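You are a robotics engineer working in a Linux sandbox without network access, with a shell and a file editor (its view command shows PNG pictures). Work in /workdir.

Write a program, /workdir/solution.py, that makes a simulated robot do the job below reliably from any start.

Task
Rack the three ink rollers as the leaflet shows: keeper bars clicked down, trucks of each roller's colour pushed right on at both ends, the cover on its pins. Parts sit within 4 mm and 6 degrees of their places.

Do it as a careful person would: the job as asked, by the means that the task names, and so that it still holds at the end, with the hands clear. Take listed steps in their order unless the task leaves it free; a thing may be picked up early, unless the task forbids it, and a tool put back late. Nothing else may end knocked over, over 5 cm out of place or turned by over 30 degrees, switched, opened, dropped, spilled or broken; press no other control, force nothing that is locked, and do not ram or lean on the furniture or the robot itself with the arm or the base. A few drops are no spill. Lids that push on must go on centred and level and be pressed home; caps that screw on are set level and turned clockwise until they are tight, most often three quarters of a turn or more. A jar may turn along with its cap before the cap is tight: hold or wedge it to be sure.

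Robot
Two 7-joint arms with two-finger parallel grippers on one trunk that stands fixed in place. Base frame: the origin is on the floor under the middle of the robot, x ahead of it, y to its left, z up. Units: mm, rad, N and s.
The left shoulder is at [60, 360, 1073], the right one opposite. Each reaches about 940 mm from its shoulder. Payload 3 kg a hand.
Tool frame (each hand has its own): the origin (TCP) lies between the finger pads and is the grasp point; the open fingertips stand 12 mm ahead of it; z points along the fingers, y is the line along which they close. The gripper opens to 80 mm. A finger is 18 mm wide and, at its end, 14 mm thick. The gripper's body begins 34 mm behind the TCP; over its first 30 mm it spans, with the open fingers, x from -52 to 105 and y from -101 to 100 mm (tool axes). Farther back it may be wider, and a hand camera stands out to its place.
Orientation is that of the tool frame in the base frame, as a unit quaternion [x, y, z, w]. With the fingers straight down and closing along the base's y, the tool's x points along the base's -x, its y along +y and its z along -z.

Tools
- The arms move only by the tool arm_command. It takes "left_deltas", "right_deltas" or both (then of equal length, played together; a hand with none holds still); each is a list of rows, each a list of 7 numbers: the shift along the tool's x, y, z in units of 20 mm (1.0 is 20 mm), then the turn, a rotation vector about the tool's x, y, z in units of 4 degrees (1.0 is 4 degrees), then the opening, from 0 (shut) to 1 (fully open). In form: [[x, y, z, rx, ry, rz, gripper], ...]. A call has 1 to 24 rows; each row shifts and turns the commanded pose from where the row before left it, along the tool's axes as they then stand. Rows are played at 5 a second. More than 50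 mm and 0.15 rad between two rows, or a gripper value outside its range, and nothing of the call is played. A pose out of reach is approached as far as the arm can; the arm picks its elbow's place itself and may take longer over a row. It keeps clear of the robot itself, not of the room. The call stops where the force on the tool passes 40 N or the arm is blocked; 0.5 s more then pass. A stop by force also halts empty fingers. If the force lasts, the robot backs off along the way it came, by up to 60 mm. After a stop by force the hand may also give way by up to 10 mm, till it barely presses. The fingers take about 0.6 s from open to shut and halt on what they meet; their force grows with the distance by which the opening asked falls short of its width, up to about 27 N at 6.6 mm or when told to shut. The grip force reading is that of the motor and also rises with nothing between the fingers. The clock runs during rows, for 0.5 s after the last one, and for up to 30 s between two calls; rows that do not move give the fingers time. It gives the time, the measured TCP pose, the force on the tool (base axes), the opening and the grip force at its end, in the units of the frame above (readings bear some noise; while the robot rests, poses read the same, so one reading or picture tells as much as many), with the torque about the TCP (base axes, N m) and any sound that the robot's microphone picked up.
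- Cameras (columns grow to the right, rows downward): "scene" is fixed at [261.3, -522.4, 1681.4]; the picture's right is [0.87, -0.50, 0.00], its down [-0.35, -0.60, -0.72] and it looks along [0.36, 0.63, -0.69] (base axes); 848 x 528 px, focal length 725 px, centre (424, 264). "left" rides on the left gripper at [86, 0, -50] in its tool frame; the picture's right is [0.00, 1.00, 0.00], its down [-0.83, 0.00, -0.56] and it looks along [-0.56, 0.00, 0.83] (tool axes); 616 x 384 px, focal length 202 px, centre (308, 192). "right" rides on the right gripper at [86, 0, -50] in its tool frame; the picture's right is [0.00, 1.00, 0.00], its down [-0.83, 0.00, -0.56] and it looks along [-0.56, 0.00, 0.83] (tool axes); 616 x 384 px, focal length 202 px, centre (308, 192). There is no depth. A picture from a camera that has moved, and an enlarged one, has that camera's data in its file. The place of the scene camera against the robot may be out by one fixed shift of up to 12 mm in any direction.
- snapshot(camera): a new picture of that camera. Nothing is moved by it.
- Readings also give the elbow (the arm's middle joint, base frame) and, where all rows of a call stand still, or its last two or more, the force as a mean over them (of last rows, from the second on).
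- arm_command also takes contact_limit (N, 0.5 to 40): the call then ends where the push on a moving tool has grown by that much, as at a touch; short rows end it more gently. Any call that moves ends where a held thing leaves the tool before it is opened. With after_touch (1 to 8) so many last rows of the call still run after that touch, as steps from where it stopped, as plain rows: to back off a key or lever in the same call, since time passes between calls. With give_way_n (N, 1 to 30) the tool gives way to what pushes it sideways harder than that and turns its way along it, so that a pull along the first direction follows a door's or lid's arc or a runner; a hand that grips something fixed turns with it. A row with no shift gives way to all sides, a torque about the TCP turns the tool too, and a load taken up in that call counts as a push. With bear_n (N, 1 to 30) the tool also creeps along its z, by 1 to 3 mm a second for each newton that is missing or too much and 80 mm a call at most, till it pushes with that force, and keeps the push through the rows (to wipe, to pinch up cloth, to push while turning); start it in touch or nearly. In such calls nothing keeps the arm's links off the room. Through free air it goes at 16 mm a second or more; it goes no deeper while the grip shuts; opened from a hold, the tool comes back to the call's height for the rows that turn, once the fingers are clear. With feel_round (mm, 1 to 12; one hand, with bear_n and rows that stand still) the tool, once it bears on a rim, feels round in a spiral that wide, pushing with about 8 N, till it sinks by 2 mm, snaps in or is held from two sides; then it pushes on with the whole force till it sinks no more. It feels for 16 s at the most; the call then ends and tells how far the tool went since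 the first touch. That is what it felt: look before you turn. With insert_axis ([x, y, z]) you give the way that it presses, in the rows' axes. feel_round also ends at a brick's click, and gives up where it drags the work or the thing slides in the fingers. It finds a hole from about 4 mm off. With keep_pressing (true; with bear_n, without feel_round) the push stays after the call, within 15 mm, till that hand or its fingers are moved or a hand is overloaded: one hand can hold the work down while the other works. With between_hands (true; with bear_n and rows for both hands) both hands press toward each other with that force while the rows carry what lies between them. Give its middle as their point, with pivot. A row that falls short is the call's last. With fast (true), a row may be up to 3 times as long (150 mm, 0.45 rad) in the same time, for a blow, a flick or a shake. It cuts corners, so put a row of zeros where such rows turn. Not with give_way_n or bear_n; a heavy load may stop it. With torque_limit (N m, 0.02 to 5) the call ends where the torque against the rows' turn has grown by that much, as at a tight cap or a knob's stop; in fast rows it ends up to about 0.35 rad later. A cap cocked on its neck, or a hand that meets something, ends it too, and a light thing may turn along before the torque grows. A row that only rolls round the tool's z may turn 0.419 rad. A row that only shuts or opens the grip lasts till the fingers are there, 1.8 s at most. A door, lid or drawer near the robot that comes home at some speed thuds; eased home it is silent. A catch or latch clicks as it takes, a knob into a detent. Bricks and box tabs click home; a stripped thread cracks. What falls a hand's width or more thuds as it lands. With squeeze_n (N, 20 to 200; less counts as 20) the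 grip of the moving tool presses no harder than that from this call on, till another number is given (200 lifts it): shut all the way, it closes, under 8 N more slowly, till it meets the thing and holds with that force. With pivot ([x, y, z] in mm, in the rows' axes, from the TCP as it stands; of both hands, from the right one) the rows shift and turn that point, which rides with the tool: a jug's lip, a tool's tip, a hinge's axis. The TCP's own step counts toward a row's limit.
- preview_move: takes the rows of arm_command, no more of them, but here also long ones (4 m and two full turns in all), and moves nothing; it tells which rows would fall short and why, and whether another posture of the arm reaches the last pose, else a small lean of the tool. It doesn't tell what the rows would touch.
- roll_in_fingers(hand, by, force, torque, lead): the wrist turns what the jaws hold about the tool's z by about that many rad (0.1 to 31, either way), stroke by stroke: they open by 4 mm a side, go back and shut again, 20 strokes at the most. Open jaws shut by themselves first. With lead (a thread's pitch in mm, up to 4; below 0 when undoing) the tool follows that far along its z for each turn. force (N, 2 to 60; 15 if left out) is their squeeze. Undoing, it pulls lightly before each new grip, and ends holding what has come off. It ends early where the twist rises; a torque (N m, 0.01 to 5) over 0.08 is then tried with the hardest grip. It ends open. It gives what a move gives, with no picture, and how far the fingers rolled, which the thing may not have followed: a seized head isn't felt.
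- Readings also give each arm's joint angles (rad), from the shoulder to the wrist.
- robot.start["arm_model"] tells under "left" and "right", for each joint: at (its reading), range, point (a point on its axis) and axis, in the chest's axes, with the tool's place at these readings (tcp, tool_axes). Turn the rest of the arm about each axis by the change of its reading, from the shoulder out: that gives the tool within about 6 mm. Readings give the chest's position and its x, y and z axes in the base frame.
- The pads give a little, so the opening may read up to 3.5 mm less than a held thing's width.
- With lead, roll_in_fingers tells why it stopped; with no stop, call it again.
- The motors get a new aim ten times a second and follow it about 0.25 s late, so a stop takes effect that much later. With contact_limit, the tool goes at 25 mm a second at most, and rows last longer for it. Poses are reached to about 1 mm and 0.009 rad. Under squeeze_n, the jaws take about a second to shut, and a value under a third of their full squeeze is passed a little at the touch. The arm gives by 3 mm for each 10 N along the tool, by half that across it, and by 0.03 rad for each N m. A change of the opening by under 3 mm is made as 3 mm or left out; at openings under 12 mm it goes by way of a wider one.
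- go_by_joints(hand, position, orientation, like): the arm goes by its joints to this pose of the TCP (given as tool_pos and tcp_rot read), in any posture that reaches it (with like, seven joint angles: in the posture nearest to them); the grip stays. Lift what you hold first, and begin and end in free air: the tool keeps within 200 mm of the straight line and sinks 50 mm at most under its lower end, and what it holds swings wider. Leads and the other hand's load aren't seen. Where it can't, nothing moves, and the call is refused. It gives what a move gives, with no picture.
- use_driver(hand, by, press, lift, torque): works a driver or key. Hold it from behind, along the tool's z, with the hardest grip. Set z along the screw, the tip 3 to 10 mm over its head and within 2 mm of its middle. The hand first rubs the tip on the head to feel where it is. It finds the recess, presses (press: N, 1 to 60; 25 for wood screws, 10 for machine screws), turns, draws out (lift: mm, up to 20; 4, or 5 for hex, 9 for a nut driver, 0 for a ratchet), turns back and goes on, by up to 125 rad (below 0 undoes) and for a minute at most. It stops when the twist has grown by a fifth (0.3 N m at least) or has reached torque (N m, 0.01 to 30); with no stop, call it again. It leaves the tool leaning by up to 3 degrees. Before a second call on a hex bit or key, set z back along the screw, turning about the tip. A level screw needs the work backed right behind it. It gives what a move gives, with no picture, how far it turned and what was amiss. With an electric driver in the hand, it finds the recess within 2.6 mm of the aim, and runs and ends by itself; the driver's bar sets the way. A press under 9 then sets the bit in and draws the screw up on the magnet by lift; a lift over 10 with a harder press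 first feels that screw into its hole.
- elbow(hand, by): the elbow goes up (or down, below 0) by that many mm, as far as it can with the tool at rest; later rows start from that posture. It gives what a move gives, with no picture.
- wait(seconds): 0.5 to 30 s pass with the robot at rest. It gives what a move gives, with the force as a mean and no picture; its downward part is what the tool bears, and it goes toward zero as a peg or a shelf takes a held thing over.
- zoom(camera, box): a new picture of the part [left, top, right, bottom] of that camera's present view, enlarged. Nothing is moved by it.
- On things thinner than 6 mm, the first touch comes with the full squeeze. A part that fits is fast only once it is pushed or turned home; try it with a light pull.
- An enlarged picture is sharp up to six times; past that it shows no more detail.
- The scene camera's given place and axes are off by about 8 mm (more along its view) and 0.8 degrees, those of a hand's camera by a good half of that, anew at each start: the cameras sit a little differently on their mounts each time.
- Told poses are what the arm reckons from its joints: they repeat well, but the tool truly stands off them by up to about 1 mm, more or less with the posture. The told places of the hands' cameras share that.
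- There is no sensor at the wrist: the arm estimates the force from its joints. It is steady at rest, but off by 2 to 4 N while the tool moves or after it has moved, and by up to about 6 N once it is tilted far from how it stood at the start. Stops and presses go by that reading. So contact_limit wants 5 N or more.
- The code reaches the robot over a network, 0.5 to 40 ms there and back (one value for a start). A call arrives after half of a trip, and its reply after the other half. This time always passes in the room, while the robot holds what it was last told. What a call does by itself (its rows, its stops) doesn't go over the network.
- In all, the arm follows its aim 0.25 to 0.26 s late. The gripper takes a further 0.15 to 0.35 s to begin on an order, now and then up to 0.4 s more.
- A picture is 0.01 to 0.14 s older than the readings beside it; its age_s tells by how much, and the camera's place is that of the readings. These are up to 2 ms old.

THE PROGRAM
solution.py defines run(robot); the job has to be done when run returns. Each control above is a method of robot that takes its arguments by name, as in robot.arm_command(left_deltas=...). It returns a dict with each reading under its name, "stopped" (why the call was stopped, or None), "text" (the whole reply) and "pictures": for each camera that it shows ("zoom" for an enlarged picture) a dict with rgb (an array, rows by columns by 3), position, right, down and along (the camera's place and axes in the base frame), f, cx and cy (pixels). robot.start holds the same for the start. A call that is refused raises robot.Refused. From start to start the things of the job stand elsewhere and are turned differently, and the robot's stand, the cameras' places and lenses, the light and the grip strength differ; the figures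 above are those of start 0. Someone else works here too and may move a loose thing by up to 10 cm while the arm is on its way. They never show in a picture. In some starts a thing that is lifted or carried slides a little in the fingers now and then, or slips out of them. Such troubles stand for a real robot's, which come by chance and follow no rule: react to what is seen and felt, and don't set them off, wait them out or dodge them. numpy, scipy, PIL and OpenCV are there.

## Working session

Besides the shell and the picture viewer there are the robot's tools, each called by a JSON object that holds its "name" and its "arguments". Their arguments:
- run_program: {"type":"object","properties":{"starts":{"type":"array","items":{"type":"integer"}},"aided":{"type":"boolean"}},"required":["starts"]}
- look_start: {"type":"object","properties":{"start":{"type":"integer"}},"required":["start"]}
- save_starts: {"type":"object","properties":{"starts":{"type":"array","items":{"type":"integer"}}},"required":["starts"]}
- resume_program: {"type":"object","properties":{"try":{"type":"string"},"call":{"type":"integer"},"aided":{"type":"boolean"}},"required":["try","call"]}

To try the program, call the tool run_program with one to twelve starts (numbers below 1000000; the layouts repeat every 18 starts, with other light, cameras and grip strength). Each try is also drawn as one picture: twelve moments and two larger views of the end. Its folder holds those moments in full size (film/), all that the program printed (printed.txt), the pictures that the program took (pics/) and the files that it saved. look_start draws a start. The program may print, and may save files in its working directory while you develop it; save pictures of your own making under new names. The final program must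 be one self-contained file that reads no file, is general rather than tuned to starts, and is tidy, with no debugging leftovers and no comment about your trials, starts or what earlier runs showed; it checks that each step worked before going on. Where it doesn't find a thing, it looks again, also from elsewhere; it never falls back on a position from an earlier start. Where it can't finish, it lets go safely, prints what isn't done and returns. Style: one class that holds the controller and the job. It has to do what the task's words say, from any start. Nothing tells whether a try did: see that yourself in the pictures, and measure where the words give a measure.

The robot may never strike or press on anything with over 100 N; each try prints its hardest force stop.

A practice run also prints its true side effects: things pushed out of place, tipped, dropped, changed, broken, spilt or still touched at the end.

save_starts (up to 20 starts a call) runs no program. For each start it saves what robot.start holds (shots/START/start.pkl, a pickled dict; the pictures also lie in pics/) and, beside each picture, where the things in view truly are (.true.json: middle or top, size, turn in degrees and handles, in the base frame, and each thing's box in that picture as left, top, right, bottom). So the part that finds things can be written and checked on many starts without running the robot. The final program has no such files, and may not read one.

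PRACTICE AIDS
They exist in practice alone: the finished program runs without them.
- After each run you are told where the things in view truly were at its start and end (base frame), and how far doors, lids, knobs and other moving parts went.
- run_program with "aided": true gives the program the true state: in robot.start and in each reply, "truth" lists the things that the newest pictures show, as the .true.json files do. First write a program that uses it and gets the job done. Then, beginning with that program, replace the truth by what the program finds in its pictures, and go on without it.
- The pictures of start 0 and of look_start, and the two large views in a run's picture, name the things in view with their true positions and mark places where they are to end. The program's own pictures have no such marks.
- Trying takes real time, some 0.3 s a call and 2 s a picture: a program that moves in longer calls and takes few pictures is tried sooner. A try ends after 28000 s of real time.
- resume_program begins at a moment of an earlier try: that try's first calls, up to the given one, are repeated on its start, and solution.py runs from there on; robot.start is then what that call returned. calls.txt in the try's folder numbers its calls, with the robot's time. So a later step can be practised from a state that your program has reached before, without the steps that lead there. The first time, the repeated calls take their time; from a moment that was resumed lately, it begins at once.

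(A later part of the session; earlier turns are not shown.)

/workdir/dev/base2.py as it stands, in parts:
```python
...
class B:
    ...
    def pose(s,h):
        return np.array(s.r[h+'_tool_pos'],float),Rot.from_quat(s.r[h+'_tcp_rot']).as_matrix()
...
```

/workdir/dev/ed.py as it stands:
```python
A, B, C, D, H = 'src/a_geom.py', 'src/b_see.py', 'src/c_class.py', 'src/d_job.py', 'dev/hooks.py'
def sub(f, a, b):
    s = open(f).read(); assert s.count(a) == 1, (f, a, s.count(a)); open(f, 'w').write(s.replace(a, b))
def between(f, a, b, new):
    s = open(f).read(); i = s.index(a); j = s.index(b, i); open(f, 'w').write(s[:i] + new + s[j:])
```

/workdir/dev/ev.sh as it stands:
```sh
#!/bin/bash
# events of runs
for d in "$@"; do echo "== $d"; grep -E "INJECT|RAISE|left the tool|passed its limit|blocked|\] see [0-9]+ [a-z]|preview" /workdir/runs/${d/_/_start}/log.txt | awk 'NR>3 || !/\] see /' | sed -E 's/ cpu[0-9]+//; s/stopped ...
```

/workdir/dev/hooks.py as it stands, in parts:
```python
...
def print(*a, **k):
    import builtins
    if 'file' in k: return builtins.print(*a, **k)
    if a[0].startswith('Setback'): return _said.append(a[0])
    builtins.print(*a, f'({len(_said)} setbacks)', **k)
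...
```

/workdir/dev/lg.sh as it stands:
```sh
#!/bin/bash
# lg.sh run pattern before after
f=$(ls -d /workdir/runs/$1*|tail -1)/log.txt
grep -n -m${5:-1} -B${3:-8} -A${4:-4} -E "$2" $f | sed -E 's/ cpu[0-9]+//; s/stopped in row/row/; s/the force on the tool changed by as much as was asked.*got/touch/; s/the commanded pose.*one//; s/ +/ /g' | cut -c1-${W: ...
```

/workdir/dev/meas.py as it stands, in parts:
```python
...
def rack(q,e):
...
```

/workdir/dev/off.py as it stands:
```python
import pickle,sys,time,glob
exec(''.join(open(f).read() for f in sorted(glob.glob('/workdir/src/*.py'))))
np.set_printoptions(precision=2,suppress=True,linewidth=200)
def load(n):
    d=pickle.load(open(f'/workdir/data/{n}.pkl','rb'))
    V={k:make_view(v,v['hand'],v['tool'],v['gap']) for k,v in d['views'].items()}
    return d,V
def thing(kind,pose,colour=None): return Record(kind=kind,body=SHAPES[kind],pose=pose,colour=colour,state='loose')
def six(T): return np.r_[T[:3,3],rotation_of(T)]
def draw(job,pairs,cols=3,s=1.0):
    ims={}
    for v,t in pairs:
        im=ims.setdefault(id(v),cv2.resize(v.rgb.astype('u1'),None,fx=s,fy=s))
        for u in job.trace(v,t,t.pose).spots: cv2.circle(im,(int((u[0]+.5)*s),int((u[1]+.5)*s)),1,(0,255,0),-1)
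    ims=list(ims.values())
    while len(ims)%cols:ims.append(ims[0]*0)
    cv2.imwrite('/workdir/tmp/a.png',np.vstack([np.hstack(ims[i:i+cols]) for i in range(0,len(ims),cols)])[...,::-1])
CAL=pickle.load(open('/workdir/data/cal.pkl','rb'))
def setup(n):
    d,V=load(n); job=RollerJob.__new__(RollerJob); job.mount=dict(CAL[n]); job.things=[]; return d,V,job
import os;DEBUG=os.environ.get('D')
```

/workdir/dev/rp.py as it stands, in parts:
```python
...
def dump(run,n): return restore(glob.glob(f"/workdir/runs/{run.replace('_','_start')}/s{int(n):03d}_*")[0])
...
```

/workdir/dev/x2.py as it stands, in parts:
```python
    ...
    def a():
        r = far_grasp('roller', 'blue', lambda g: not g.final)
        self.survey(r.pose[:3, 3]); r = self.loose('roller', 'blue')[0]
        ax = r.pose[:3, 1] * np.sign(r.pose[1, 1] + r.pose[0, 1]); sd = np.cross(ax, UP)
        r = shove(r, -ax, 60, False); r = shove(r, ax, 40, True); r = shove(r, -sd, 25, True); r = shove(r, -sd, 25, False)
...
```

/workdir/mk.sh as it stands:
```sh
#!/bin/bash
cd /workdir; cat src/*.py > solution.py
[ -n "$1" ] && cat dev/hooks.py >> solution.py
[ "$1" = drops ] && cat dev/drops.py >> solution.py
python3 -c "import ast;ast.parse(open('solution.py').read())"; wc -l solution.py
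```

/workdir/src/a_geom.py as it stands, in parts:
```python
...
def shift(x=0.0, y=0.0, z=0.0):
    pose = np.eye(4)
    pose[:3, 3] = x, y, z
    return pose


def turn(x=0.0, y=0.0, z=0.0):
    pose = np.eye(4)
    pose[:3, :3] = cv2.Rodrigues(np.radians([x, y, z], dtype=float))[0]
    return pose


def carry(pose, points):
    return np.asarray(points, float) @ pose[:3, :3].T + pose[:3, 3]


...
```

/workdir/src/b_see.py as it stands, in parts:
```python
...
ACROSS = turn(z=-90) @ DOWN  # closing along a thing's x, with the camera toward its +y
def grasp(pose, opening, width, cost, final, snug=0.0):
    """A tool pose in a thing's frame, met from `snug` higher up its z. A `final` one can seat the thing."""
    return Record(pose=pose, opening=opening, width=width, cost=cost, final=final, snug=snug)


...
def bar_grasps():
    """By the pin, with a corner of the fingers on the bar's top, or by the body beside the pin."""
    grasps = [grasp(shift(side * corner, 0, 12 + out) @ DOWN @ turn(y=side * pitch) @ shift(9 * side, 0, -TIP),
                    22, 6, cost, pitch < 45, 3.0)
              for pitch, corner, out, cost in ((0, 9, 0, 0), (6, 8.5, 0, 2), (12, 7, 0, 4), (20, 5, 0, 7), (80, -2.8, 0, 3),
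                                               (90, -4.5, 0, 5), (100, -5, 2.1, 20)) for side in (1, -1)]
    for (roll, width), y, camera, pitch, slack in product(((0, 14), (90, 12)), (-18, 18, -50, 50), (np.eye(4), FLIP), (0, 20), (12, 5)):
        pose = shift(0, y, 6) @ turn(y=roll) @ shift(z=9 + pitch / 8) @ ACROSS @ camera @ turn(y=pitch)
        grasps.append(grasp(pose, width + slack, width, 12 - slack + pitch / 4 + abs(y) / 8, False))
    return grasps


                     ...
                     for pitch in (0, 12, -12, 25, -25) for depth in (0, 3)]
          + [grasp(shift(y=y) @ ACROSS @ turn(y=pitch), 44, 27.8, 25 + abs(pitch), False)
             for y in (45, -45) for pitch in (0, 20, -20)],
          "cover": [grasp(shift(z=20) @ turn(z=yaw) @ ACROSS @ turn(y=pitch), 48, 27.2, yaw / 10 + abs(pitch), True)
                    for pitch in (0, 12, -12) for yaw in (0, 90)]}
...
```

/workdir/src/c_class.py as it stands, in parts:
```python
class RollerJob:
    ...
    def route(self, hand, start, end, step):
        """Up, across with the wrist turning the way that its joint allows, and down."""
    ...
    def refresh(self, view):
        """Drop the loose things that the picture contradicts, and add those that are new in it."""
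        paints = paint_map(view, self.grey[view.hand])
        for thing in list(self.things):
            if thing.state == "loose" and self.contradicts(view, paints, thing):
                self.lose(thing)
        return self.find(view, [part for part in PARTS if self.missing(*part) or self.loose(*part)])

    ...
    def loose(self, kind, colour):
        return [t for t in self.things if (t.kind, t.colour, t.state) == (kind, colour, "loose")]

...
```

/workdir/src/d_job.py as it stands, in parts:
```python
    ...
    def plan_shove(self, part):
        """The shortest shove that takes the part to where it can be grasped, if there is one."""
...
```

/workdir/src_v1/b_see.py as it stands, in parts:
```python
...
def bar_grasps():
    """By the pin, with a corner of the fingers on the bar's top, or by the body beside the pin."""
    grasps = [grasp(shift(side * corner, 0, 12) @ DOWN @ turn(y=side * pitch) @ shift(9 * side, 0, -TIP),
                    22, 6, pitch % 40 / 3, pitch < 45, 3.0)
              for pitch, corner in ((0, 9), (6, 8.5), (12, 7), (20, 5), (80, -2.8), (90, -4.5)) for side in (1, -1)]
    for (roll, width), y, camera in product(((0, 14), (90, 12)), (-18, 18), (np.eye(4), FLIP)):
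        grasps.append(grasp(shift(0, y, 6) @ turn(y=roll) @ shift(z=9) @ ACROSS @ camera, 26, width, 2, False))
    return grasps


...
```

View /workdir/tmp/a.png

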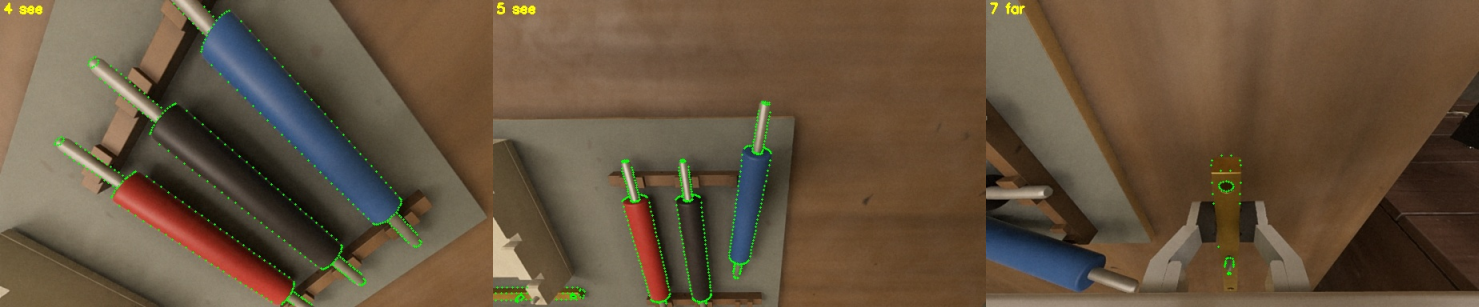

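```bash
cd /workdir; export OMP_NUM_THREADS=1; cat > /tmp/e.py <<'E'
exec(open('dev/ed.py').read())
sub(B,'''
          + [grasp(shift(y=y) @ ACROSS @ turn(y=pitch), 44, 27.8, 25 + abs(pitch), False)
             for y in (45, -45) for pitch in (0, 20, -20)],''',',')
sub(B,'(-18, 18, -50, 50)','(-18, 18)')
sub(B,'12 - slack + pitch / 4 + abs(y) / 8, False','14 - slack + pitch / 4, False')
E
python3 /tmp/e.py; cat > /tmp/e1.py <<'E'
exec(open('/workdir/dev/rp.py').read())
job,v=dump('024_101',23)
if not [t for t in job.loose('bar','brass') if t.pose[2,2]<.7]: job.refresh(v)
b=[t for t in job.loose('bar','brass') if t.pose[2,2]<.7][0]
t0=time.time(); print(job.plan_shove(b),time.time()-t0)
# time of a skimming route
job,v=dump('024_92',30)
for n in range(28,36):
    job,v=dump('024_92',n)
    if job.held: break
h=job.held.hand; t0=time.time(); a=job.aim[h]; 
r=job.route(h,job.rack.pose@shift(173,-275,43)@inv(job.rack.pose)@shift(*job.rack.pose[:3,3])@shift(*-a[:3,3])@a,a,30); print(job.held.kind,time.time()-t0); print(np.array([carry(inv(job.rack.pose),p[:3,3]) for p in r]).round())
E
python3 /tmp/e1.py; timeout 400 python3 dev/t18.py bar 'range(100)' & timeout 400 python3 dev/t18.py bar 'range(100,200)' > tmp/r2.txt; wait; cat tmp/r2.txt
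```

```text
namespace(hand='left', tool=array([[ -0.97,  -0.03,  -0.26, 716.04],
       [ -0.03,   1.  ,  -0.01, 340.89],
       [  0.26,   0.  ,  -0.97, 769.69],
       [  0.  ,   0.  ,   0.  ,   1.  ]]), stroke=array([  1.25, -37.98,   0.  ]), on_top=False) 0.2988443374633789
truck 0.043657779693603516
[[ 173. -275.   74.]
 [ 173. -275.  105.]
 [ 170. -246.  105.]
 [ 166. -217.  105.]
 [ 163. -188.   97.]
 [ 160. -159.   89.]
 [ 156. -130.   81.]
 [ 153. -101.   73.]
 [ 150.  -72.   73.]
 [ 146.  -43.   73.]
 [ 143.  -14.   73.]
 [ 140.   14.   73.]
 [ 138.   29.   85.]
 [ 136.   43.   97.]
 [ 133.   72.  105.]
 [ 129.  101.  105.]
 [ 126.  130.  105.]
 [ 107.  140.   89.]
 [  80.  139.   97.]
 [  54.  138.   97.]
 [  27.  138.  104.]
 [  -0.  137.  104.]
 [  -0.  137.   96.]]
3 ok x602 the left keeper bar bar(-2,148 ax165 pin[ 0 -1  0]) left topFalse tilt30 [-106.   29.] 123 1
4 ok x602 the right keeper bar bar(-24,156 ax18 pin[ 0 -1  0]) left topTrue tilt15 [-8. 24.] 25 1
9 ok x602 the right keeper bar bar(58,150 ax176 pin[ 0 -1  0]) left topTrue tilt15 [ 2. 25.] 25 1
11 ok x602 the left keeper bar bar(-134,-80 ax85 pin[1 0 0]) left topTrue tilt15 [-50.   5.] 50 2
27 ok x602 the right keeper bar bar(-134,-107 ax86 pin[1 0 0]) left topTrue tilt0 [-25.   2.] 25 1
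30 ok x602 the left keeper bar bar(189,-57 ax93 pin[1 0 0]) left topFalse tilt30 [-1. 25.] 38 0
35 BAD x652 the left keeper bar bar(204,232 ax90 pin[1 0 0]) 1
41 ok x602 the right keeper bar bar(-68,-136 ax12 pin[0 1 0]) left topTrue tilt45 [-24.  -5.] 25 1
55 ok x602 the right keeper bar bar(222,-224 ax94 pin[-1  0  0]) right topFalse tilt30 [   7. -110.] 123 1
61 ok x602 the left keeper bar bar(88,103 ax171 pin[0 1 0]) left topTrue tilt30 [ 4. 25.] 25 1
83 BAD x602 the left keeper bar bar(69,-100 ax179 pin[0 0 1]) 4
95 ok x602 the right keeper bar bar(-90,140 ax26 pin[ 0 -1  0]) left topFalse tilt0 [-45. -22.] 63 1
bar 2 of 100
104 ok x602 the right keeper bar bar(124,-44 ax98 pin[-1  0  0]) left topTrue tilt0 [25.  4.] 25 1
107 BAD x602 the right keeper bar bar(11,122 ax5 pin[0 0 1]) 13
119 ok x652 the right keeper bar bar(151,-186 ax92 pin[1 0 0]) right topFalse tilt15 [-2. 50.] 63 1
124 ok x602 the right keeper bar bar(167,73 ax96 pin[-1  0  0]) left topFalse tilt0 [  3. -25.] 38 1
133 ok x652 the right keeper bar bar(-129,63 ax91 pin[1 0 0]) left topTrue tilt15 [-50.  -1.] 50 2
134 ok x602 the right keeper bar bar(29,151 ax17 pin[ 0 -1  0]) left topTrue tilt30 [-15.  48.] 50 1
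149 ok x602 the left keeper bar bar(24,-109 ax175 pin[ 0 -1  0]) left topFalse tilt45 [110.  -9.] 123 4
171 ok x602 the left keeper bar bar(30,-125 ax2 pin[0 1 0]) left topTrue tilt45 [  2. -50.] 50 2
180 BAD x602 the right keeper bar bar(-40,107 ax8 pin[0 0 1]) 11
183 BAD x602 the right keeper bar bar(46,107 ax2 pin[0 1 0]) 5
187 BAD x602 the left keeper bar bar(12,-96 ax2 pin[ 0 -1  0]) 5
189 ok x652 the left keeper bar bar(198,-249 ax10 pin[0 1 0]) right topTrue tilt30 [-49.  -9.] 50 1
196 ok x652 the right keeper bar bar(109,221 ax95 pin[1 0 0]) left topTrue tilt0 [-25.  -2.] 25 2
198 ok x602 the right keeper bar bar(77,136 ax174 pin[ 0 -1  0]) left topFalse tilt30 [25. -3.] 38 0
bar 4 of 100
```

```bash
cd /workdir; ./mk.sh drops
```

```text
1740 solution.py
```

{"name": "run_program", "arguments": {"starts": [101,97,120,121,122,123,124,125], "aided": true}}

```text
start 101: the program ran to its end; ended at 159 s after 113 calls; force stops 0; side effects: rr keeper1 is still touched; picture: runs/026_start101/film.png
truly, at the start (base frame, mm): black ink roller middle [647.0, 434.0, 773.0], turned 0.0 degrees; black roller truck middle [729.0, 11.0, 766.0], turned 149.0 degrees; black roller truck middle [774.0, -115.0, 766.0], turned -90.0 degrees; red ink roller middle [647.0, 374.0, 773.0], turned 0.0 degrees; red roller truck middle [722.0, -101.0, 766.0], turned 23.0 degrees; red roller truck middle [776.0, -165.0, 766.0], turned -90.0 degrees; blue ink roller middle [647.0, 494.0, 773.0], turned 0.0 degrees; blue roller truck middle [721.0, -165.0, 766.0], turned -90.0 degrees; blue roller truck middle [769.0, 6.0, 766.0], turned 10.0 degrees; dust cover middle [592.0, -120.0, 774.0], turned -90.0 degrees; keeper bar middle [730.0, 229.0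, 759.0], turned 71.0 degrees; keeper bar middle [777.0, 160.0, 762.0], turned 0.0 degrees; roller rack middle [602.0, 160.0, 789.0], turned -90.0 degrees; roller board middle [647.0, 160.0, 757.0], turned -90.0 degrees
truly, at the end (base frame, mm): black ink roller middle [647.0, 434.0, 773.0], turned 0.0 degrees; black roller truck middle [729.0, 11.0, 766.0], turned 149.0 degrees; black roller truck middle [774.0, -115.0, 766.0], turned -90.0 degrees; red ink roller middle [647.0, 374.0, 773.0], turned 0.0 degrees; red roller truck middle [722.0, -101.0, 766.0], turned 23.0 degrees; red roller truck middle [776.0, -165.0, 766.0], turned -90.0 degrees; blue ink roller middle [647.0, 494.0, 773.0], turned 0.0 degrees; blue roller truck middle [721.0, -165.0, 766.0], turned -90.0 degrees; blue roller truck middle [769.0, 6.0, 766.0], turned 10.0 degrees; dust cover middle [592.0, -120.0, 774.0], turned -90.0 degrees; keeper bar middle [431.0, 230.0, 1042.0], turned 1.0 degrees; keeper bar middle [777.0, 160.0, 762.0], turned 0.0 degrees; roller rack middle [602.0, 160.0, 789.0], turned -90.0 degrees; roller board middle [647.0, 160.0, 757.0], turned -90.0 degrees
Not done: the black roller, the red roller, the blue roller, the left keeper bar, the right keeper bar, the left black truck, the left red truck, the left blue truck, the right black truck, the right red truck, the right blue truck, the cover. (27 setbacks)
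time 159 cpu 44 (27 setbacks)

start 97: the program ran to its end; ended at 1403 s after 761 calls; force stops 0; side effects: none; picture: runs/026_start97/film.png
truly, at the start (base frame, mm): black ink roller middle [697.0, 484.0, 773.0], turned 0.0 degrees; black roller truck middle [799.0, 4.0, 767.0], turned 124.0 degrees; black roller truck middle [825.0, -65.0, 766.0], turned -90.0 degrees; red ink roller middle [697.0, 424.0, 773.0], turned 0.0 degrees; red roller truck middle [747.0, -62.0, 766.0], turned -171.0 degrees; red roller truck middle [825.0, -115.0, 766.0], turned -90.0 degrees; blue ink roller middle [697.0, 544.0, 773.0], turned 0.0 degrees; blue roller truck middle [772.0, -115.0, 766.0], turned -90.0 degrees; blue roller truck middle [834.0, 66.0, 766.0], turned 97.0 degrees; dust cover middle [642.0, -70.0, 774.0], turned -90.0 degrees; keeper bar middle [782.0, 210.0, 762.0], turned 0.0 degrees; keeper bar middle [830.0, 291.0, 759.0], turned 89.0 degrees
truly, at the end (base frame, mm): black ink roller middle [597.0, 210.0, 808.0], turned -90.0 degrees; black roller truck middle [597.0, 112.0, 807.0], turned -90.0 degrees; black roller truck middle [597.0, 307.0, 807.0], turned -90.0 degrees; red ink roller middle [653.0, 209.0, 808.0], turned -90.0 degrees; red roller truck middle [653.0, 112.0, 807.0], turned -90.0 degrees; red roller truck middle [653.0, 307.0, 807.0], turned -90.0 degrees; blue ink roller middle [709.0, 211.0, 808.0], turned -90.0 degrees; blue roller truck middle [708.0, 308.0, 807.0], turned 90.0 degrees; blue roller truck middle [709.0, 113.0, 807.0], turned 90.0 degrees; dust cover middle [652.0, 210.0, 844.0], turned -90.0 degrees; keeper bar middle [652.0, 293.0, 829.0], turned 90.0 degrees; keeper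 bar middle [653.0, 126.0, 829.0], turned -90.0 degrees; roller rack middle [653.0, 210.0, 789.0], turned -90.0 degrees
The rollers are racked and covered. (9 setbacks)
time 1403 cpu 268 (9 setbacks)

start 120: the program ran to its end; ended at 589 s after 334 calls; force stops 3, the hardest at 40 N; side effects: none; picture: runs/026_start120/film.png
truly, at the start (base frame, mm): black ink roller middle [647.0, 434.0, 773.0], turned 0.0 degrees; black roller truck middle [721.0, -65.0, 766.0], turned -90.0 degrees; black roller truck middle [774.0, -115.0, 766.0], turned -90.0 degrees; red ink roller middle [647.0, 374.0, 773.0], turned 0.0 degrees; red roller truck middle [721.0, -115.0, 766.0], turned -90.0 degrees; red roller truck middle [774.0, -165.0, 766.0], turned -90.0 degrees; blue ink roller middle [647.0, 494.0, 773.0], turned 0.0 degrees; blue roller truck middle [721.0, -165.0, 766.0], turned -90.0 degrees; blue roller truck middle [759.0, -10.0, 766.0], turned 60.0 degrees; dust cover middle [592.0, -120.0, 774.0], turned -90.0 degrees; keeper bar middle [732.0, 160.0, 762.0], turned 0.0 degrees; keeper bar middle [777.0, 160.0, 762.0], turned 0.0 degrees; roller rack middle [602.0, 160.0, 789.0], turned -90.0 degrees; roller board middle [647.0, 160.0, 757.0], turned -90.0 degrees; roller leaflet middle [924.0, 174.0, 873.0], turned -89.0 degrees
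truly, at the end (base frame, mm): black ink roller middle [546.0, 159.0, 808.0], turned -90.0 degrees; black roller truck middle [721.0, -65.0, 766.0], turned -90.0 degrees; black roller truck middle [774.0, -115.0, 766.0], turned -90.0 degrees; red ink roller middle [602.0, 161.0, 808.0], turned -90.0 degrees; red roller truck middle [721.0, -115.0, 766.0], turned -90.0 degrees; red roller truck middle [774.0, -165.0, 766.0], turned -90.0 degrees; blue ink roller middle [657.0, 160.0, 808.0], turned -90.0 degrees; blue roller truck middle [721.0, -165.0, 766.0], turned -90.0 degrees; blue roller truck middle [761.0, -11.0, 766.0], turned 60.0 degrees; dust cover middle [592.0, -120.0, 774.0], turned -90.0 degrees; keeper bar middle [606.0, 229.0, 829.0], turned 90.0 degrees; keeper bar middle [392.0, 568.0, 750.0], turned 90.0 degrees; roller rack middle [602.0, 160.0, 789.0], turned -90.0 degrees
Not done: the left keeper bar, the right keeper bar, the left black truck, the left red truck, the left blue truck, the right black truck, the right red truck, the right blue truck, the cover. (8 setbacks)
time 589 cpu 89 (8 setbacks)

start 121: the program ran to its end; ended at 1186 s after 660 calls; force stops 0; side effects: none; picture: runs/026_start121/film.png
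truly, at the start (base frame, mm): black ink roller middle [647.0, 434.0, 773.0], turned 0.0 degrees; black roller truck middle [747.0, -33.0, 766.0], turned 91.0 degrees; black roller truck middle [775.0, -74.0, 767.0], turned -31.0 degrees; red ink roller middle [647.0, 374.0, 773.0], turned 0.0 degrees; red roller truck middle [723.0, -115.0, 766.0], turned -90.0 degrees; red roller truck middle [776.0, -165.0, 766.0], turned -90.0 degrees; blue ink roller middle [647.0, 494.0, 773.0], turned 0.0 degrees; blue roller truck middle [723.0, -165.0, 766.0], turned -90.0 degrees; blue roller truck middle [792.0, -14.0, 766.0], turned -170.0 degrees; dust cover middle [592.0, -120.0, 774.0], turned -90.0 degrees; keeper bar middle [732.0, 160.0, 762.0], turned 0.0 degrees; keeper bar middle [764.0, 194.0, 759.0], turned 171.0 degrees; roller rack middle [602.0, 160.0, 789.0], turned -90.0 degrees; roller board middle [647.0, 160.0, 757.0], turned -90.0 degrees
truly, at the end (base frame, mm): black ink roller middle [547.0, 161.0, 808.0], turned -90.0 degrees; black roller truck middle [547.0, 257.0, 807.0], turned 90.0 degrees; black roller truck middle [547.0, 62.0, 807.0], turned 90.0 degrees; red ink roller middle [602.0, 161.0, 808.0], turned -90.0 degrees; red roller truck middle [602.0, 258.0, 807.0], turned -90.0 degrees; red roller truck middle [602.0, 62.0, 807.0], turned -90.0 degrees; blue ink roller middle [658.0, 162.0, 808.0], turned -90.0 degrees; blue roller truck middle [658.0, 62.0, 807.0], turned -90.0 degrees; blue roller truck middle [658.0, 258.0, 807.0], turned 90.0 degrees; dust cover middle [602.0, 159.0, 844.0], turned -90.0 degrees; keeper bar middle [602.0, 243.0, 829.0], turned 90.0 degrees; keeper bar middle [603.0, 76.0, 829.0], turned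 -90.0 degrees; roller rack middle [602.0, 160.0, 789.0], turned -90.0 degrees
Giving up: the cover is nowhere to be seen. (7 setbacks)
Not done: the cover. (7 setbacks)
time 1186 cpu 308 (7 setbacks)

start 122: the program ran to its end; ended at 508 s after 312 calls; force stops 0; side effects: none; picture: runs/026_start122/film.png
truly, at the start (base frame, mm): black ink roller middle [647.0, 434.0, 773.0], turned 0.0 degrees; black roller truck middle [724.0, -34.0, 766.0], turned 124.0 degrees; black roller truck middle [774.0, -115.0, 766.0], turned -90.0 degrees; red ink roller middle [647.0, 374.0, 773.0], turned 0.0 degrees; red roller truck middle [721.0, -115.0, 766.0], turned -90.0 degrees; red roller truck middle [774.0, -165.0, 766.0], turned -90.0 degrees; blue ink roller middle [647.0, 494.0, 773.0], turned 0.0 degrees; blue roller truck middle [721.0, -165.0, 766.0], turned -90.0 degrees; blue roller truck middle [751.0, 41.0, 766.0], turned -171.0 degrees; dust cover middle [592.0, -120.0, 774.0], turned -90.0 degrees; keeper bar middle [732.0, 160.0, 762.0], turned 0.0 degrees; keeper bar middle [777.0, 160.0, 762.0], turned 0.0 degrees; roller rack middle [602.0, 160.0, 789.0], turned -90.0 degrees; roller board middle [647.0, 160.0, 757.0], turned -90.0 degrees; roller leaflet middle [920.0, 168.0, 873.0], turned -91.0 degrees
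truly, at the end (base frame, mm): black ink roller middle [539.0, 162.0, 808.0], turned -85.0 degrees; black roller truck middle [726.0, -33.0, 766.0], turned 124.0 degrees; black roller truck middle [774.0, -115.0, 766.0], turned -90.0 degrees; red ink roller middle [594.0, 166.0, 808.0], turned -85.0 degrees; red roller truck middle [721.0, -115.0, 766.0], turned -90.0 degrees; red roller truck middle [774.0, -165.0, 766.0], turned -90.0 degrees; blue ink roller middle [650.0, 170.0, 808.0], turned -85.0 degrees; blue roller truck middle [721.0, -165.0, 766.0], turned -90.0 degrees; blue roller truck middle [751.0, 38.0, 766.0], turned -171.0 degrees; dust cover middle [592.0, -120.0, 774.0], turned -90.0 degrees; keeper bar middle [714.0, 184.0, 759.0], turned 1.0 degrees; keeper bar middle [588.0, 249.0, 829.0], turned -85.0 degrees; roller rack middle [595.0, 166.0, 789.0], turned -85.0 degrees
Not done: the left keeper bar, the right keeper bar, the left black truck, the left red truck, the left blue truck, the right black truck, the right red truck, the right blue truck, the cover. (12 setbacks)
time 508 cpu 97 (12 setbacks)

start 123: the program ran to its end; ended at 1351 s after 667 calls; force stops 1, the hardest at 40 N; side effects: none; picture: runs/026_start123/film.png
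truly, at the start (base frame, mm): black ink roller middle [647.0, 434.0, 773.0], turned 0.0 degrees; black roller truck middle [732.0, 8.0, 766.0], turned 104.0 degrees; black roller truck middle [774.0, -115.0, 766.0], turned -90.0 degrees; red ink roller middle [647.0, 374.0, 773.0], turned 0.0 degrees; red roller truck middle [721.0, -115.0, 766.0], turned -90.0 degrees; red roller truck middle [774.0, -165.0, 766.0], turned -90.0 degrees; blue ink roller middle [647.0, 494.0, 773.0], turned 0.0 degrees; blue roller truck middle [721.0, -165.0, 766.0], turned -90.0 degrees; blue roller truck middle [777.0, 14.0, 766.0], turned 16.0 degrees; dust cover middle [592.0, -120.0, 774.0], turned -90.0 degrees; keeper bar middle [732.0, 160.0, 762.0], turned 0.0 degrees; keeper bar middle [777.0, 160.0, 762.0], turned 0.0 degrees; roller rack middle [602.0, 160.0, 789.0], turned -90.0 degrees; roller board middle [647.0, 160.0, 757.0], turned -90.0 degrees; roller leaflet middle [925.0, 143.0, 873.0], turned -89.0 degrees
truly, at the end (base frame, mm): black ink roller middle [547.0, 159.0, 808.0], turned -90.0 degrees; black roller truck middle [547.0, 258.0, 807.0], turned 90.0 degrees; black roller truck middle [546.0, 62.0, 807.0], turned -90.0 degrees; red ink roller middle [602.0, 161.0, 808.0], turned -90.0 degrees; red roller truck middle [602.0, 257.0, 807.0], turned -90.0 degrees; red roller truck middle [601.0, 62.0, 807.0], turned -90.0 degrees; blue ink roller middle [658.0, 161.0, 808.0], turned -90.0 degrees; blue roller truck middle [657.0, 62.0, 807.0], turned -90.0 degrees; blue roller truck middle [659.0, 257.0, 807.0], turned -90.0 degrees; dust cover middle [602.0, 160.0, 844.0], turned -90.0 degrees; keeper bar middle [602.0, 243.0, 829.0], turned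 90.0 degrees; keeper bar middle [602.0, 76.0, 829.0], turned -90.0 degrees; roller rack middle [602.0, 160.0, 789.0], turned -90.0 degrees
The rollers are racked and covered. (11 setbacks)
time 1351 cpu 449 (11 setbacks)

start 124: the program ran to its end; ended at 1098 s after 623 calls; force stops 1, the hardest at 40 N; side effects: none; picture: runs/026_start124/film.png
truly, at the start (base frame, mm): black ink roller middle [697.0, 484.0, 773.0], turned 0.0 degrees; black roller truck middle [744.0, 56.0, 766.0], turned 67.0 degrees; black roller truck middle [824.0, -65.0, 766.0], turned -90.0 degrees; red ink roller middle [697.0, 424.0, 773.0], turned 0.0 degrees; red roller truck middle [771.0, -65.0, 766.0], turned -90.0 degrees; red roller truck middle [824.0, -115.0, 766.0], turned -90.0 degrees; blue ink roller middle [697.0, 544.0, 773.0], turned 0.0 degrees; blue roller truck middle [771.0, -115.0, 766.0], turned -90.0 degrees; blue roller truck middle [797.0, 21.0, 766.0], turned -179.0 degrees; dust cover middle [642.0, -70.0, 774.0], turned -90.0 degrees; keeper bar middle [785.0, 223.0, 759.0], turned 4.0 degrees; keeper bar middle [827.0, 210.0, 762.0], turned 0.0 degrees; roller rack middle [652.0, 210.0, 789.0], turned -90.0 degrees; roller board middle [697.0, 210.0, 757.0], turned -90.0 degrees
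truly, at the end (base frame, mm): black ink roller middle [596.0, 211.0, 808.0], turned -90.0 degrees; black roller truck middle [596.0, 307.0, 807.0], turned -90.0 degrees; black roller truck middle [596.0, 112.0, 807.0], turned -90.0 degrees; red ink roller middle [652.0, 211.0, 808.0], turned -90.0 degrees; red roller truck middle [652.0, 112.0, 807.0], turned 90.0 degrees; red roller truck middle [652.0, 307.0, 807.0], turned -90.0 degrees; blue ink roller middle [708.0, 210.0, 808.0], turned -90.0 degrees; blue roller truck middle [708.0, 112.0, 807.0], turned -90.0 degrees; blue roller truck middle [708.0, 308.0, 807.0], turned 90.0 degrees; dust cover middle [651.0, 210.0, 844.0], turned -90.0 degrees; keeper bar middle [652.0, 293.0, 829.0], turned 90.0 degrees; keeper bar middle [652.0, 126.0, 829.0], turned -90.0 degrees; roller rack middle [652.0, 210.0, 789.0], turned -90.0 degrees
The rollers are racked and covered. (6 setbacks)
time 1098 cpu 195 (6 setbacks)

start 125: the program ran to its end; ended at 1526 s after 651 calls; force stops 1, the hardest at 40 N; side effects: none; picture: runs/026_start125/film.png
truly, at the start (base frame, mm): black ink roller middle [647.0, 434.0, 773.0], turned 0.0 degrees; black roller truck middle [731.0, -28.0, 766.0], turned 120.0 degrees; black roller truck middle [776.0, -115.0, 766.0], turned -90.0 degrees; red ink roller middle [647.0, 374.0, 773.0], turned 0.0 degrees; red roller truck middle [723.0, -115.0, 766.0], turned -90.0 degrees; red roller truck middle [776.0, -165.0, 766.0], turned -90.0 degrees; blue ink roller middle [647.0, 494.0, 773.0], turned 0.0 degrees; blue roller truck middle [723.0, -165.0, 766.0], turned -90.0 degrees; blue roller truck middle [751.0, 28.0, 766.0], turned 147.0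 degrees; dust cover middle [592.0, -120.0, 774.0], turned -90.0 degrees; keeper bar middle [719.0, 181.0, 759.0], turned 74.0 degrees; keeper bar middle [771.0, 227.0, 759.0], turned 79.0 degrees; roller rack middle [602.0, 160.0, 789.0], turned -90.0 degrees; roller board middle [647.0, 160.0, 757.0], turned -90.0 degrees
truly, at the end (base frame, mm): black ink roller middle [546.0, 160.0, 808.0], turned -90.0 degrees; black roller truck middle [546.0, 257.0, 807.0], turned -90.0 degrees; black roller truck middle [547.0, 62.0, 807.0], turned -90.0 degrees; red ink roller middle [602.0, 161.0, 808.0], turned -90.0 degrees; red roller truck middle [602.0, 258.0, 807.0], turned -90.0 degrees; red roller truck middle [603.0, 62.0, 807.0], turned -90.0 degrees; blue ink roller middle [658.0, 159.0, 808.0], turned -90.0 degrees; blue roller truck middle [659.0, 62.0, 807.0], turned -90.0 degrees; blue roller truck middle [658.0, 258.0, 807.0], turned -90.0 degrees; dust cover middle [599.0, 14.0, 816.0], turned -90.0 degrees; keeper bar middle [602.0, 76.0, 829.0], turned -90.0 degrees; keeper bar middle [602.0, 243.0, 829.0], turned -90.0 degrees; roller rack middle [602.0, 160.0, 789.0], turned -90.0 degrees
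Giving up: the cover is nowhere to be seen. (6 setbacks)
Not done: the cover. (6 setbacks)
time 1526 cpu 628 (6 setbacks)
```

```bash
cd /workdir; sed -E 's/ cpu[0-9]+//; s/stopped in row/row/; s/the force on the tool changed by as much as was asked.*got/touch/; s/ +/ /g' runs/026_start101/log.txt | tail -n +9 | head -14 | cut -c1-260; tail -5 runs/026_start101/calls.txt; cat runs/026_start101/printed.txt | head -5; dev/ev.sh 026_120 026_122 026_121 026_125
```

```text
[74s] see 3 black roller [ 46.7 274.4 20.5] err[ 0.3 0.5 -0.9]; red roller [ 46.4 214.7 20.9] err[ 0.2 0.7 -0.5]; blue roller [ 46.7 334.5 20.9] err[ 0.2 0.5 -0.5];
[74s] plan brass bar left stage cost 89.7 g42 [725.6 210.6 767.6] yaw -88 tilt 0 [385.8 498.7 755.8] yaw 90 tilt 0
[86s] see 4
[86s] plan brass bar left stage cost 87.4 g42 [725.7 210.5 767.5] yaw -88 tilt 0 [385.8 498.7 755.8] yaw 90 tilt 0
[97s] pinched 11.6
[106s] INJECT bar [-163.4 309.5 71.1]
[107s] lose brass bar [436.2 450.1 813.6]
[107s] RAISE travel the bar slipped out of the fingers
[112s] see 5 brass bar [-138.9 280.9 2.8] err[ 2. -0.4 -1.6];
[112s] plan brass bar left stage cost 54.6 g8 [440.7 452.4 754.9] yaw -30 tilt 27 [384.7 300.7 766.8] yaw 0 tilt 45
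[120s] joints left [ 1.6 -0.6 -1.9 2.9 0.6 -0.3 -1.6]
[120s] see 6
[120s] plan brass bar left stage cost 49.1 g8 [440. 451.5 758. ] yaw -30 tilt 20 [384.7 300.7 766.8] yaw 0 tilt 45
[134s] pinched 4.8
83 155.9 s arm_command
84 156.7 s arm_command
85 157.5 s arm_command
86 158.3 s arm_command
87 159.1 s arm_command
Not done: the black roller, the red roller, the blue roller, the left keeper bar, the right keeper bar, the left black truck, the left red truck, the left blue truck, the right black truck, the right red truck, the right blue truck, the cover. (27 setbacks)
time 159 cpu 44 (27 setbacks)
== 026_120
[136s] INJECT roller [40 190 71]
[142s] see 9 red roller [47 215 20] err[0 1 -0];
[163s] INJECT roller [-0 0 83]
[170s] see 13 red roller [-0 0 58] err[-0 1 2];
[268s] INJECT bar [-0 83 137]
[284s] see 25 brass bar [3 79 76] err[-0 0 -0];
[311s] ! row 24 (left hand): the held thing left the tool; the commanded pose is now the measured one None
[320s] see 27 brass bar [-195 313 -12] err[0 -0 -0];
[326s] R advance the bar isn't where it was
[331s] see 29 brass bar [-228 395. -12] err[0 0. -0];
[357s] INJECT bar [-209 229 23]
[364s] see 31 brass bar [-208 232 -12] err[0 -0 0];
[383s] ! row 2 (left hand): the force on the tool passed its limit at 40 N
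[432s] ! row 4 (left hand): the force on the tool passed its limit at 40 N
[463s] INJECT bar [-209 229 61. ]
[470s] see 36 brass bar [-205 227 -12] err[0 -0 0];
[495s] ! row 8 (left hand): the held thing left the tool; the commanded pose is now the measured one thud
[499s] see 38 brass bar [-191 177 -12] err[0 -0 0];
[552s] ! row 11 (left hand): the force on the tool passed its limit at 40 N
== 026_122
[216s] INJECT bar [91 24 119]
[225s] see 17 brass bar [101 24 6] err[0 0 -0];
[254s] INJECT bar [0 83 102]
[261s] see 21 brass bar [-0 83 68] err[-0 0 1];
[300s] INJECT bar [0 83 99]
[307s] see 25 brass bar [-0. 84 66] err[-0 0 -0];
[339s] R advance the bar is caught on something
[361s] R advance the bar is caught on something
[376s] R advance the bar is caught on something
[394s] R advance the bar is caught on something
[413s] R advance the bar is caught on something
[431s] R advance the bar is caught on something
[446s] ! row 5 (left hand): the held thing left the tool; the commanded pose is now the measured one None
[452s] see 33 brass bar [-11 88 66] err[-0 -0 -0. ];
[485s] R advance the bar is caught on something
[488s] see 35 red truck [-18 24 25] err[-137 299 11];
[502s] R advance the bar is caught on something
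== 026_121
[114s] INJECT bar [-199 306 70]
[118s] see 5 brass bar [-118 278 -4] err[1 -0 0. ];
[206s] INJECT roller [39 191 70]
[211s] see 12 red roller [44 217. 21] err[1 0 0];
[266s] INJECT roller [56 -0 84. ]
[273s] see 20 blue roller [55. 0 58] err[-0 1 2];
[302s] INJECT roller [56 -2 83]
[309s] see 24 blue roller [56 2 59] err[0 1 3];
[334s] INJECT roller [56 -0 112]
[341s] see 28 blue roller [56 1 59] err[1. 1 3];
[672s] ! row 8 (right hand): the held thing left the tool; the commanded pose is now the measured one None
[679s] see 62 red truck [85 -206 7] err[-0 0 0];
[758s] see 65 red truck [-215 -124 2] err[0 -0 -0];
[932s] INJECT cover [1. 0. 145]
== 026_125
[182s] INJECT bar [-188 92 75]
[191s] see 7 brass bar [-142 120 -5] err[0 -0 -0];
[207s] ! row 3 (left hand): the force on the tool passed its limit at 40 N
[254s] INJECT roller [-56 -0 82]
[260s] see 12 black roller [-57 -0 57] err[-1 -0 1];
[320s] INJECT roller [39 192 69. ]
[326s] see 18 red roller [45 215 20] err[0 -0 -0];
[541s] INJECT truck [-210 -112 73]
[550s] see 38 black truck [-208 -132 1] err[-0 -0 -0];
[614s] INJECT truck [79 138 98]
[622s] see 45 red truck [113 136. 14] err[-0 -0 -0];
[920s] INJECT cover [-2 -83 127]
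```

```bash
cd /workdir; tail -n +21 runs/026_start101/log.txt | head -20 | cut -c1-250; sed -n 72,88p runs/026_start101/calls.txt;  W=210 dev/lg.sh 026_start120 'INJECT bar' 2 120 | grep -v -E "plan|held [0-9]|\] see [0-9]+ *$" 
```

```text
[120s cpu43] plan brass bar left stage cost 49.1 g8 [440.  451.5 758. ] yaw -30 tilt 20 [384.7 300.7 766.8] yaw 0 tilt 45
[134s cpu43] pinched 4.8
72 147.1 s arm_command
73 147.9 s arm_command
74 148.7 s arm_command
75 149.5 s arm_command
76 150.3 s arm_command
77 151.1 s arm_command
78 151.9 s arm_command
79 152.7 s arm_command
80 153.5 s arm_command
81 154.3 s arm_command
82 155.1 s arm_command
83 155.9 s arm_command
84 156.7 s arm_command
85 157.5 s arm_command
86 158.3 s arm_command
87 159.1 s arm_command
54-[261s] pinched 5.0
55:[268s] INJECT bar [ -0.4 83.4 137.1]
56-[270s] lose brass bar [601.9 244. 865.1]
57-[270s] RAISE travel the bar slipped out of the fingers
60-[284s] see 25 brass bar [ 3.7 79.3 76.7] err[-0.1 0.5 -0.2];
64-[310s] pinched 5.0
65-[311s] ! row 24 (left hand): the held thing left the tool; 
66-[317s] lose brass bar [391. 479.5 792.2]
67-[317s] RAISE travel the bar slipped out of the fingers
68-[320s] see 27 brass bar [-195.7 313.5 -12.5] err[ 0.7 -0.3 -0.1];
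70-[326s] joints left [-1.2 0.1 0.8 2.8 -0.3 0.3 -0.1]
72-[326s] lose brass bar [405.7 473.7 739.4]
73-[326s] RAISE advance the bar isn't where it was
74-[331s] see 29 brass bar [-228.5 395. -12.4] err[ 0.7 0. -0.1];
78-[344s] ! row 4 (left hand): touch None
79-[347s] pinched 5.0
80-[354s] joints left [-1. 0.1 0.8 2.9 -0.4 0.2 -1.4]
81-[357s] INJECT bar [-209.3 229.7 23.3]
82-[359s] lose brass bar [392.4 390. 751.3]
83-[359s] RAISE put_down the bar slipped out of the fingers
84-[364s] joints left [-1. -0.9 0.9 2.8 0.7 1.1 -0.7]
85-[364s] see 31 brass bar [-208.6 232.3 -12.1] err[ 0.1 -0.6 0.4];
87-[372s] joints left [-1.2 0. 1.1 2.9 -0. 0.2 -1.6]
90-[383s] ! row 2 (left hand): the force on the tool passed its limit at 40 N (the readings are from after the stop); 
91-[385s] pinched 5.0
92-[388s] joints left [-1.2 0.1 1. 2.9 -0.5 0.2 -1.3]
93-[391s] ! row 10 (left hand): touch None
94-[397s] put down
96-[401s] joints left [-1.5 0. 1.4 2.9 -0. 0.2 -1.6]
99-[407s] ! row 4 (left hand): touch None
100-[410s] pinched 5.0
101-[412s] joints left [-1.2 0.1 1. 2.9 -0.5 0.2 -1.3]
102-[416s] ! row 10 (left hand): touch None
103-[421s] put down
105-[426s] joints left [-1.5 -0. 1.4 2.9 0. 0.2 -1.7]
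108-[432s] ! row 4 (left hand): the force on the tool passed its limit at 40 N (the readings are from after the stop); 
109-[435s] pinched 5.0
110-[437s] joints left [-1.2 0.1 1. 2.9 -0.5 0.2 -1.3]
111-[440s] ! row 10 (left hand): touch None
112-[446s] put down
114-[450s] joints left [-1.5 0. 1.4 2.9 0. 0.2 -1.7]
117-[458s] ! row 4 (left hand): touch None
118-[461s] pinched 5.0
119-[463s] INJECT bar [-209.6 229.8 61. ]
120-[465s] lose brass bar [392.6 389.7 789. ]
121-[465s] RAISE travel the bar slipped out of the fingers
122-[470s] joints left [-1.1 -1. 1. 2.8 0.8 1.2 -0.7]
123-[470s] see 36 brass bar [-205.8 227.4 -12.1] err[ 0.9 -0.5 0.5];
125-[476s] joints left [-1.8 -0. 1.8 2.9 0.2 0.2 -1.8]
128-[483s] ! row 4 (left hand): touch None
129-[487s] pinched 5.0
130-[493s] unwound [-0.1 -0.5 0.4 2.6 0.2 1. 0.2]
131-[495s] ! row 8 (left hand): the held thing left the tool; thud
132-[497s] lose brass bar [408.4 361.3 947.8]
133-[497s] RAISE travel the bar slipped out of the fingers
134-[499s] see 38 brass bar [-191.4 177.5 -12.4] err[ 0.4 -0.3 0.2];
138-[516s] ! row 4 (left hand): touch None
139-[520s] pinched 5.0
140-[528s] ! row 10 (left hand): touch None
141-[534s] put down
145-[547s] pinched 5.0
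146-[552s] ! row 11 (left hand): the force on the tool passed its limit at 40 N (the readings are from after the stop); 
147-[558s] put down
151-[572s] pinched 5.0
152-[577s] ! row 11 (left hand): touch None
153-[584s] put down
```

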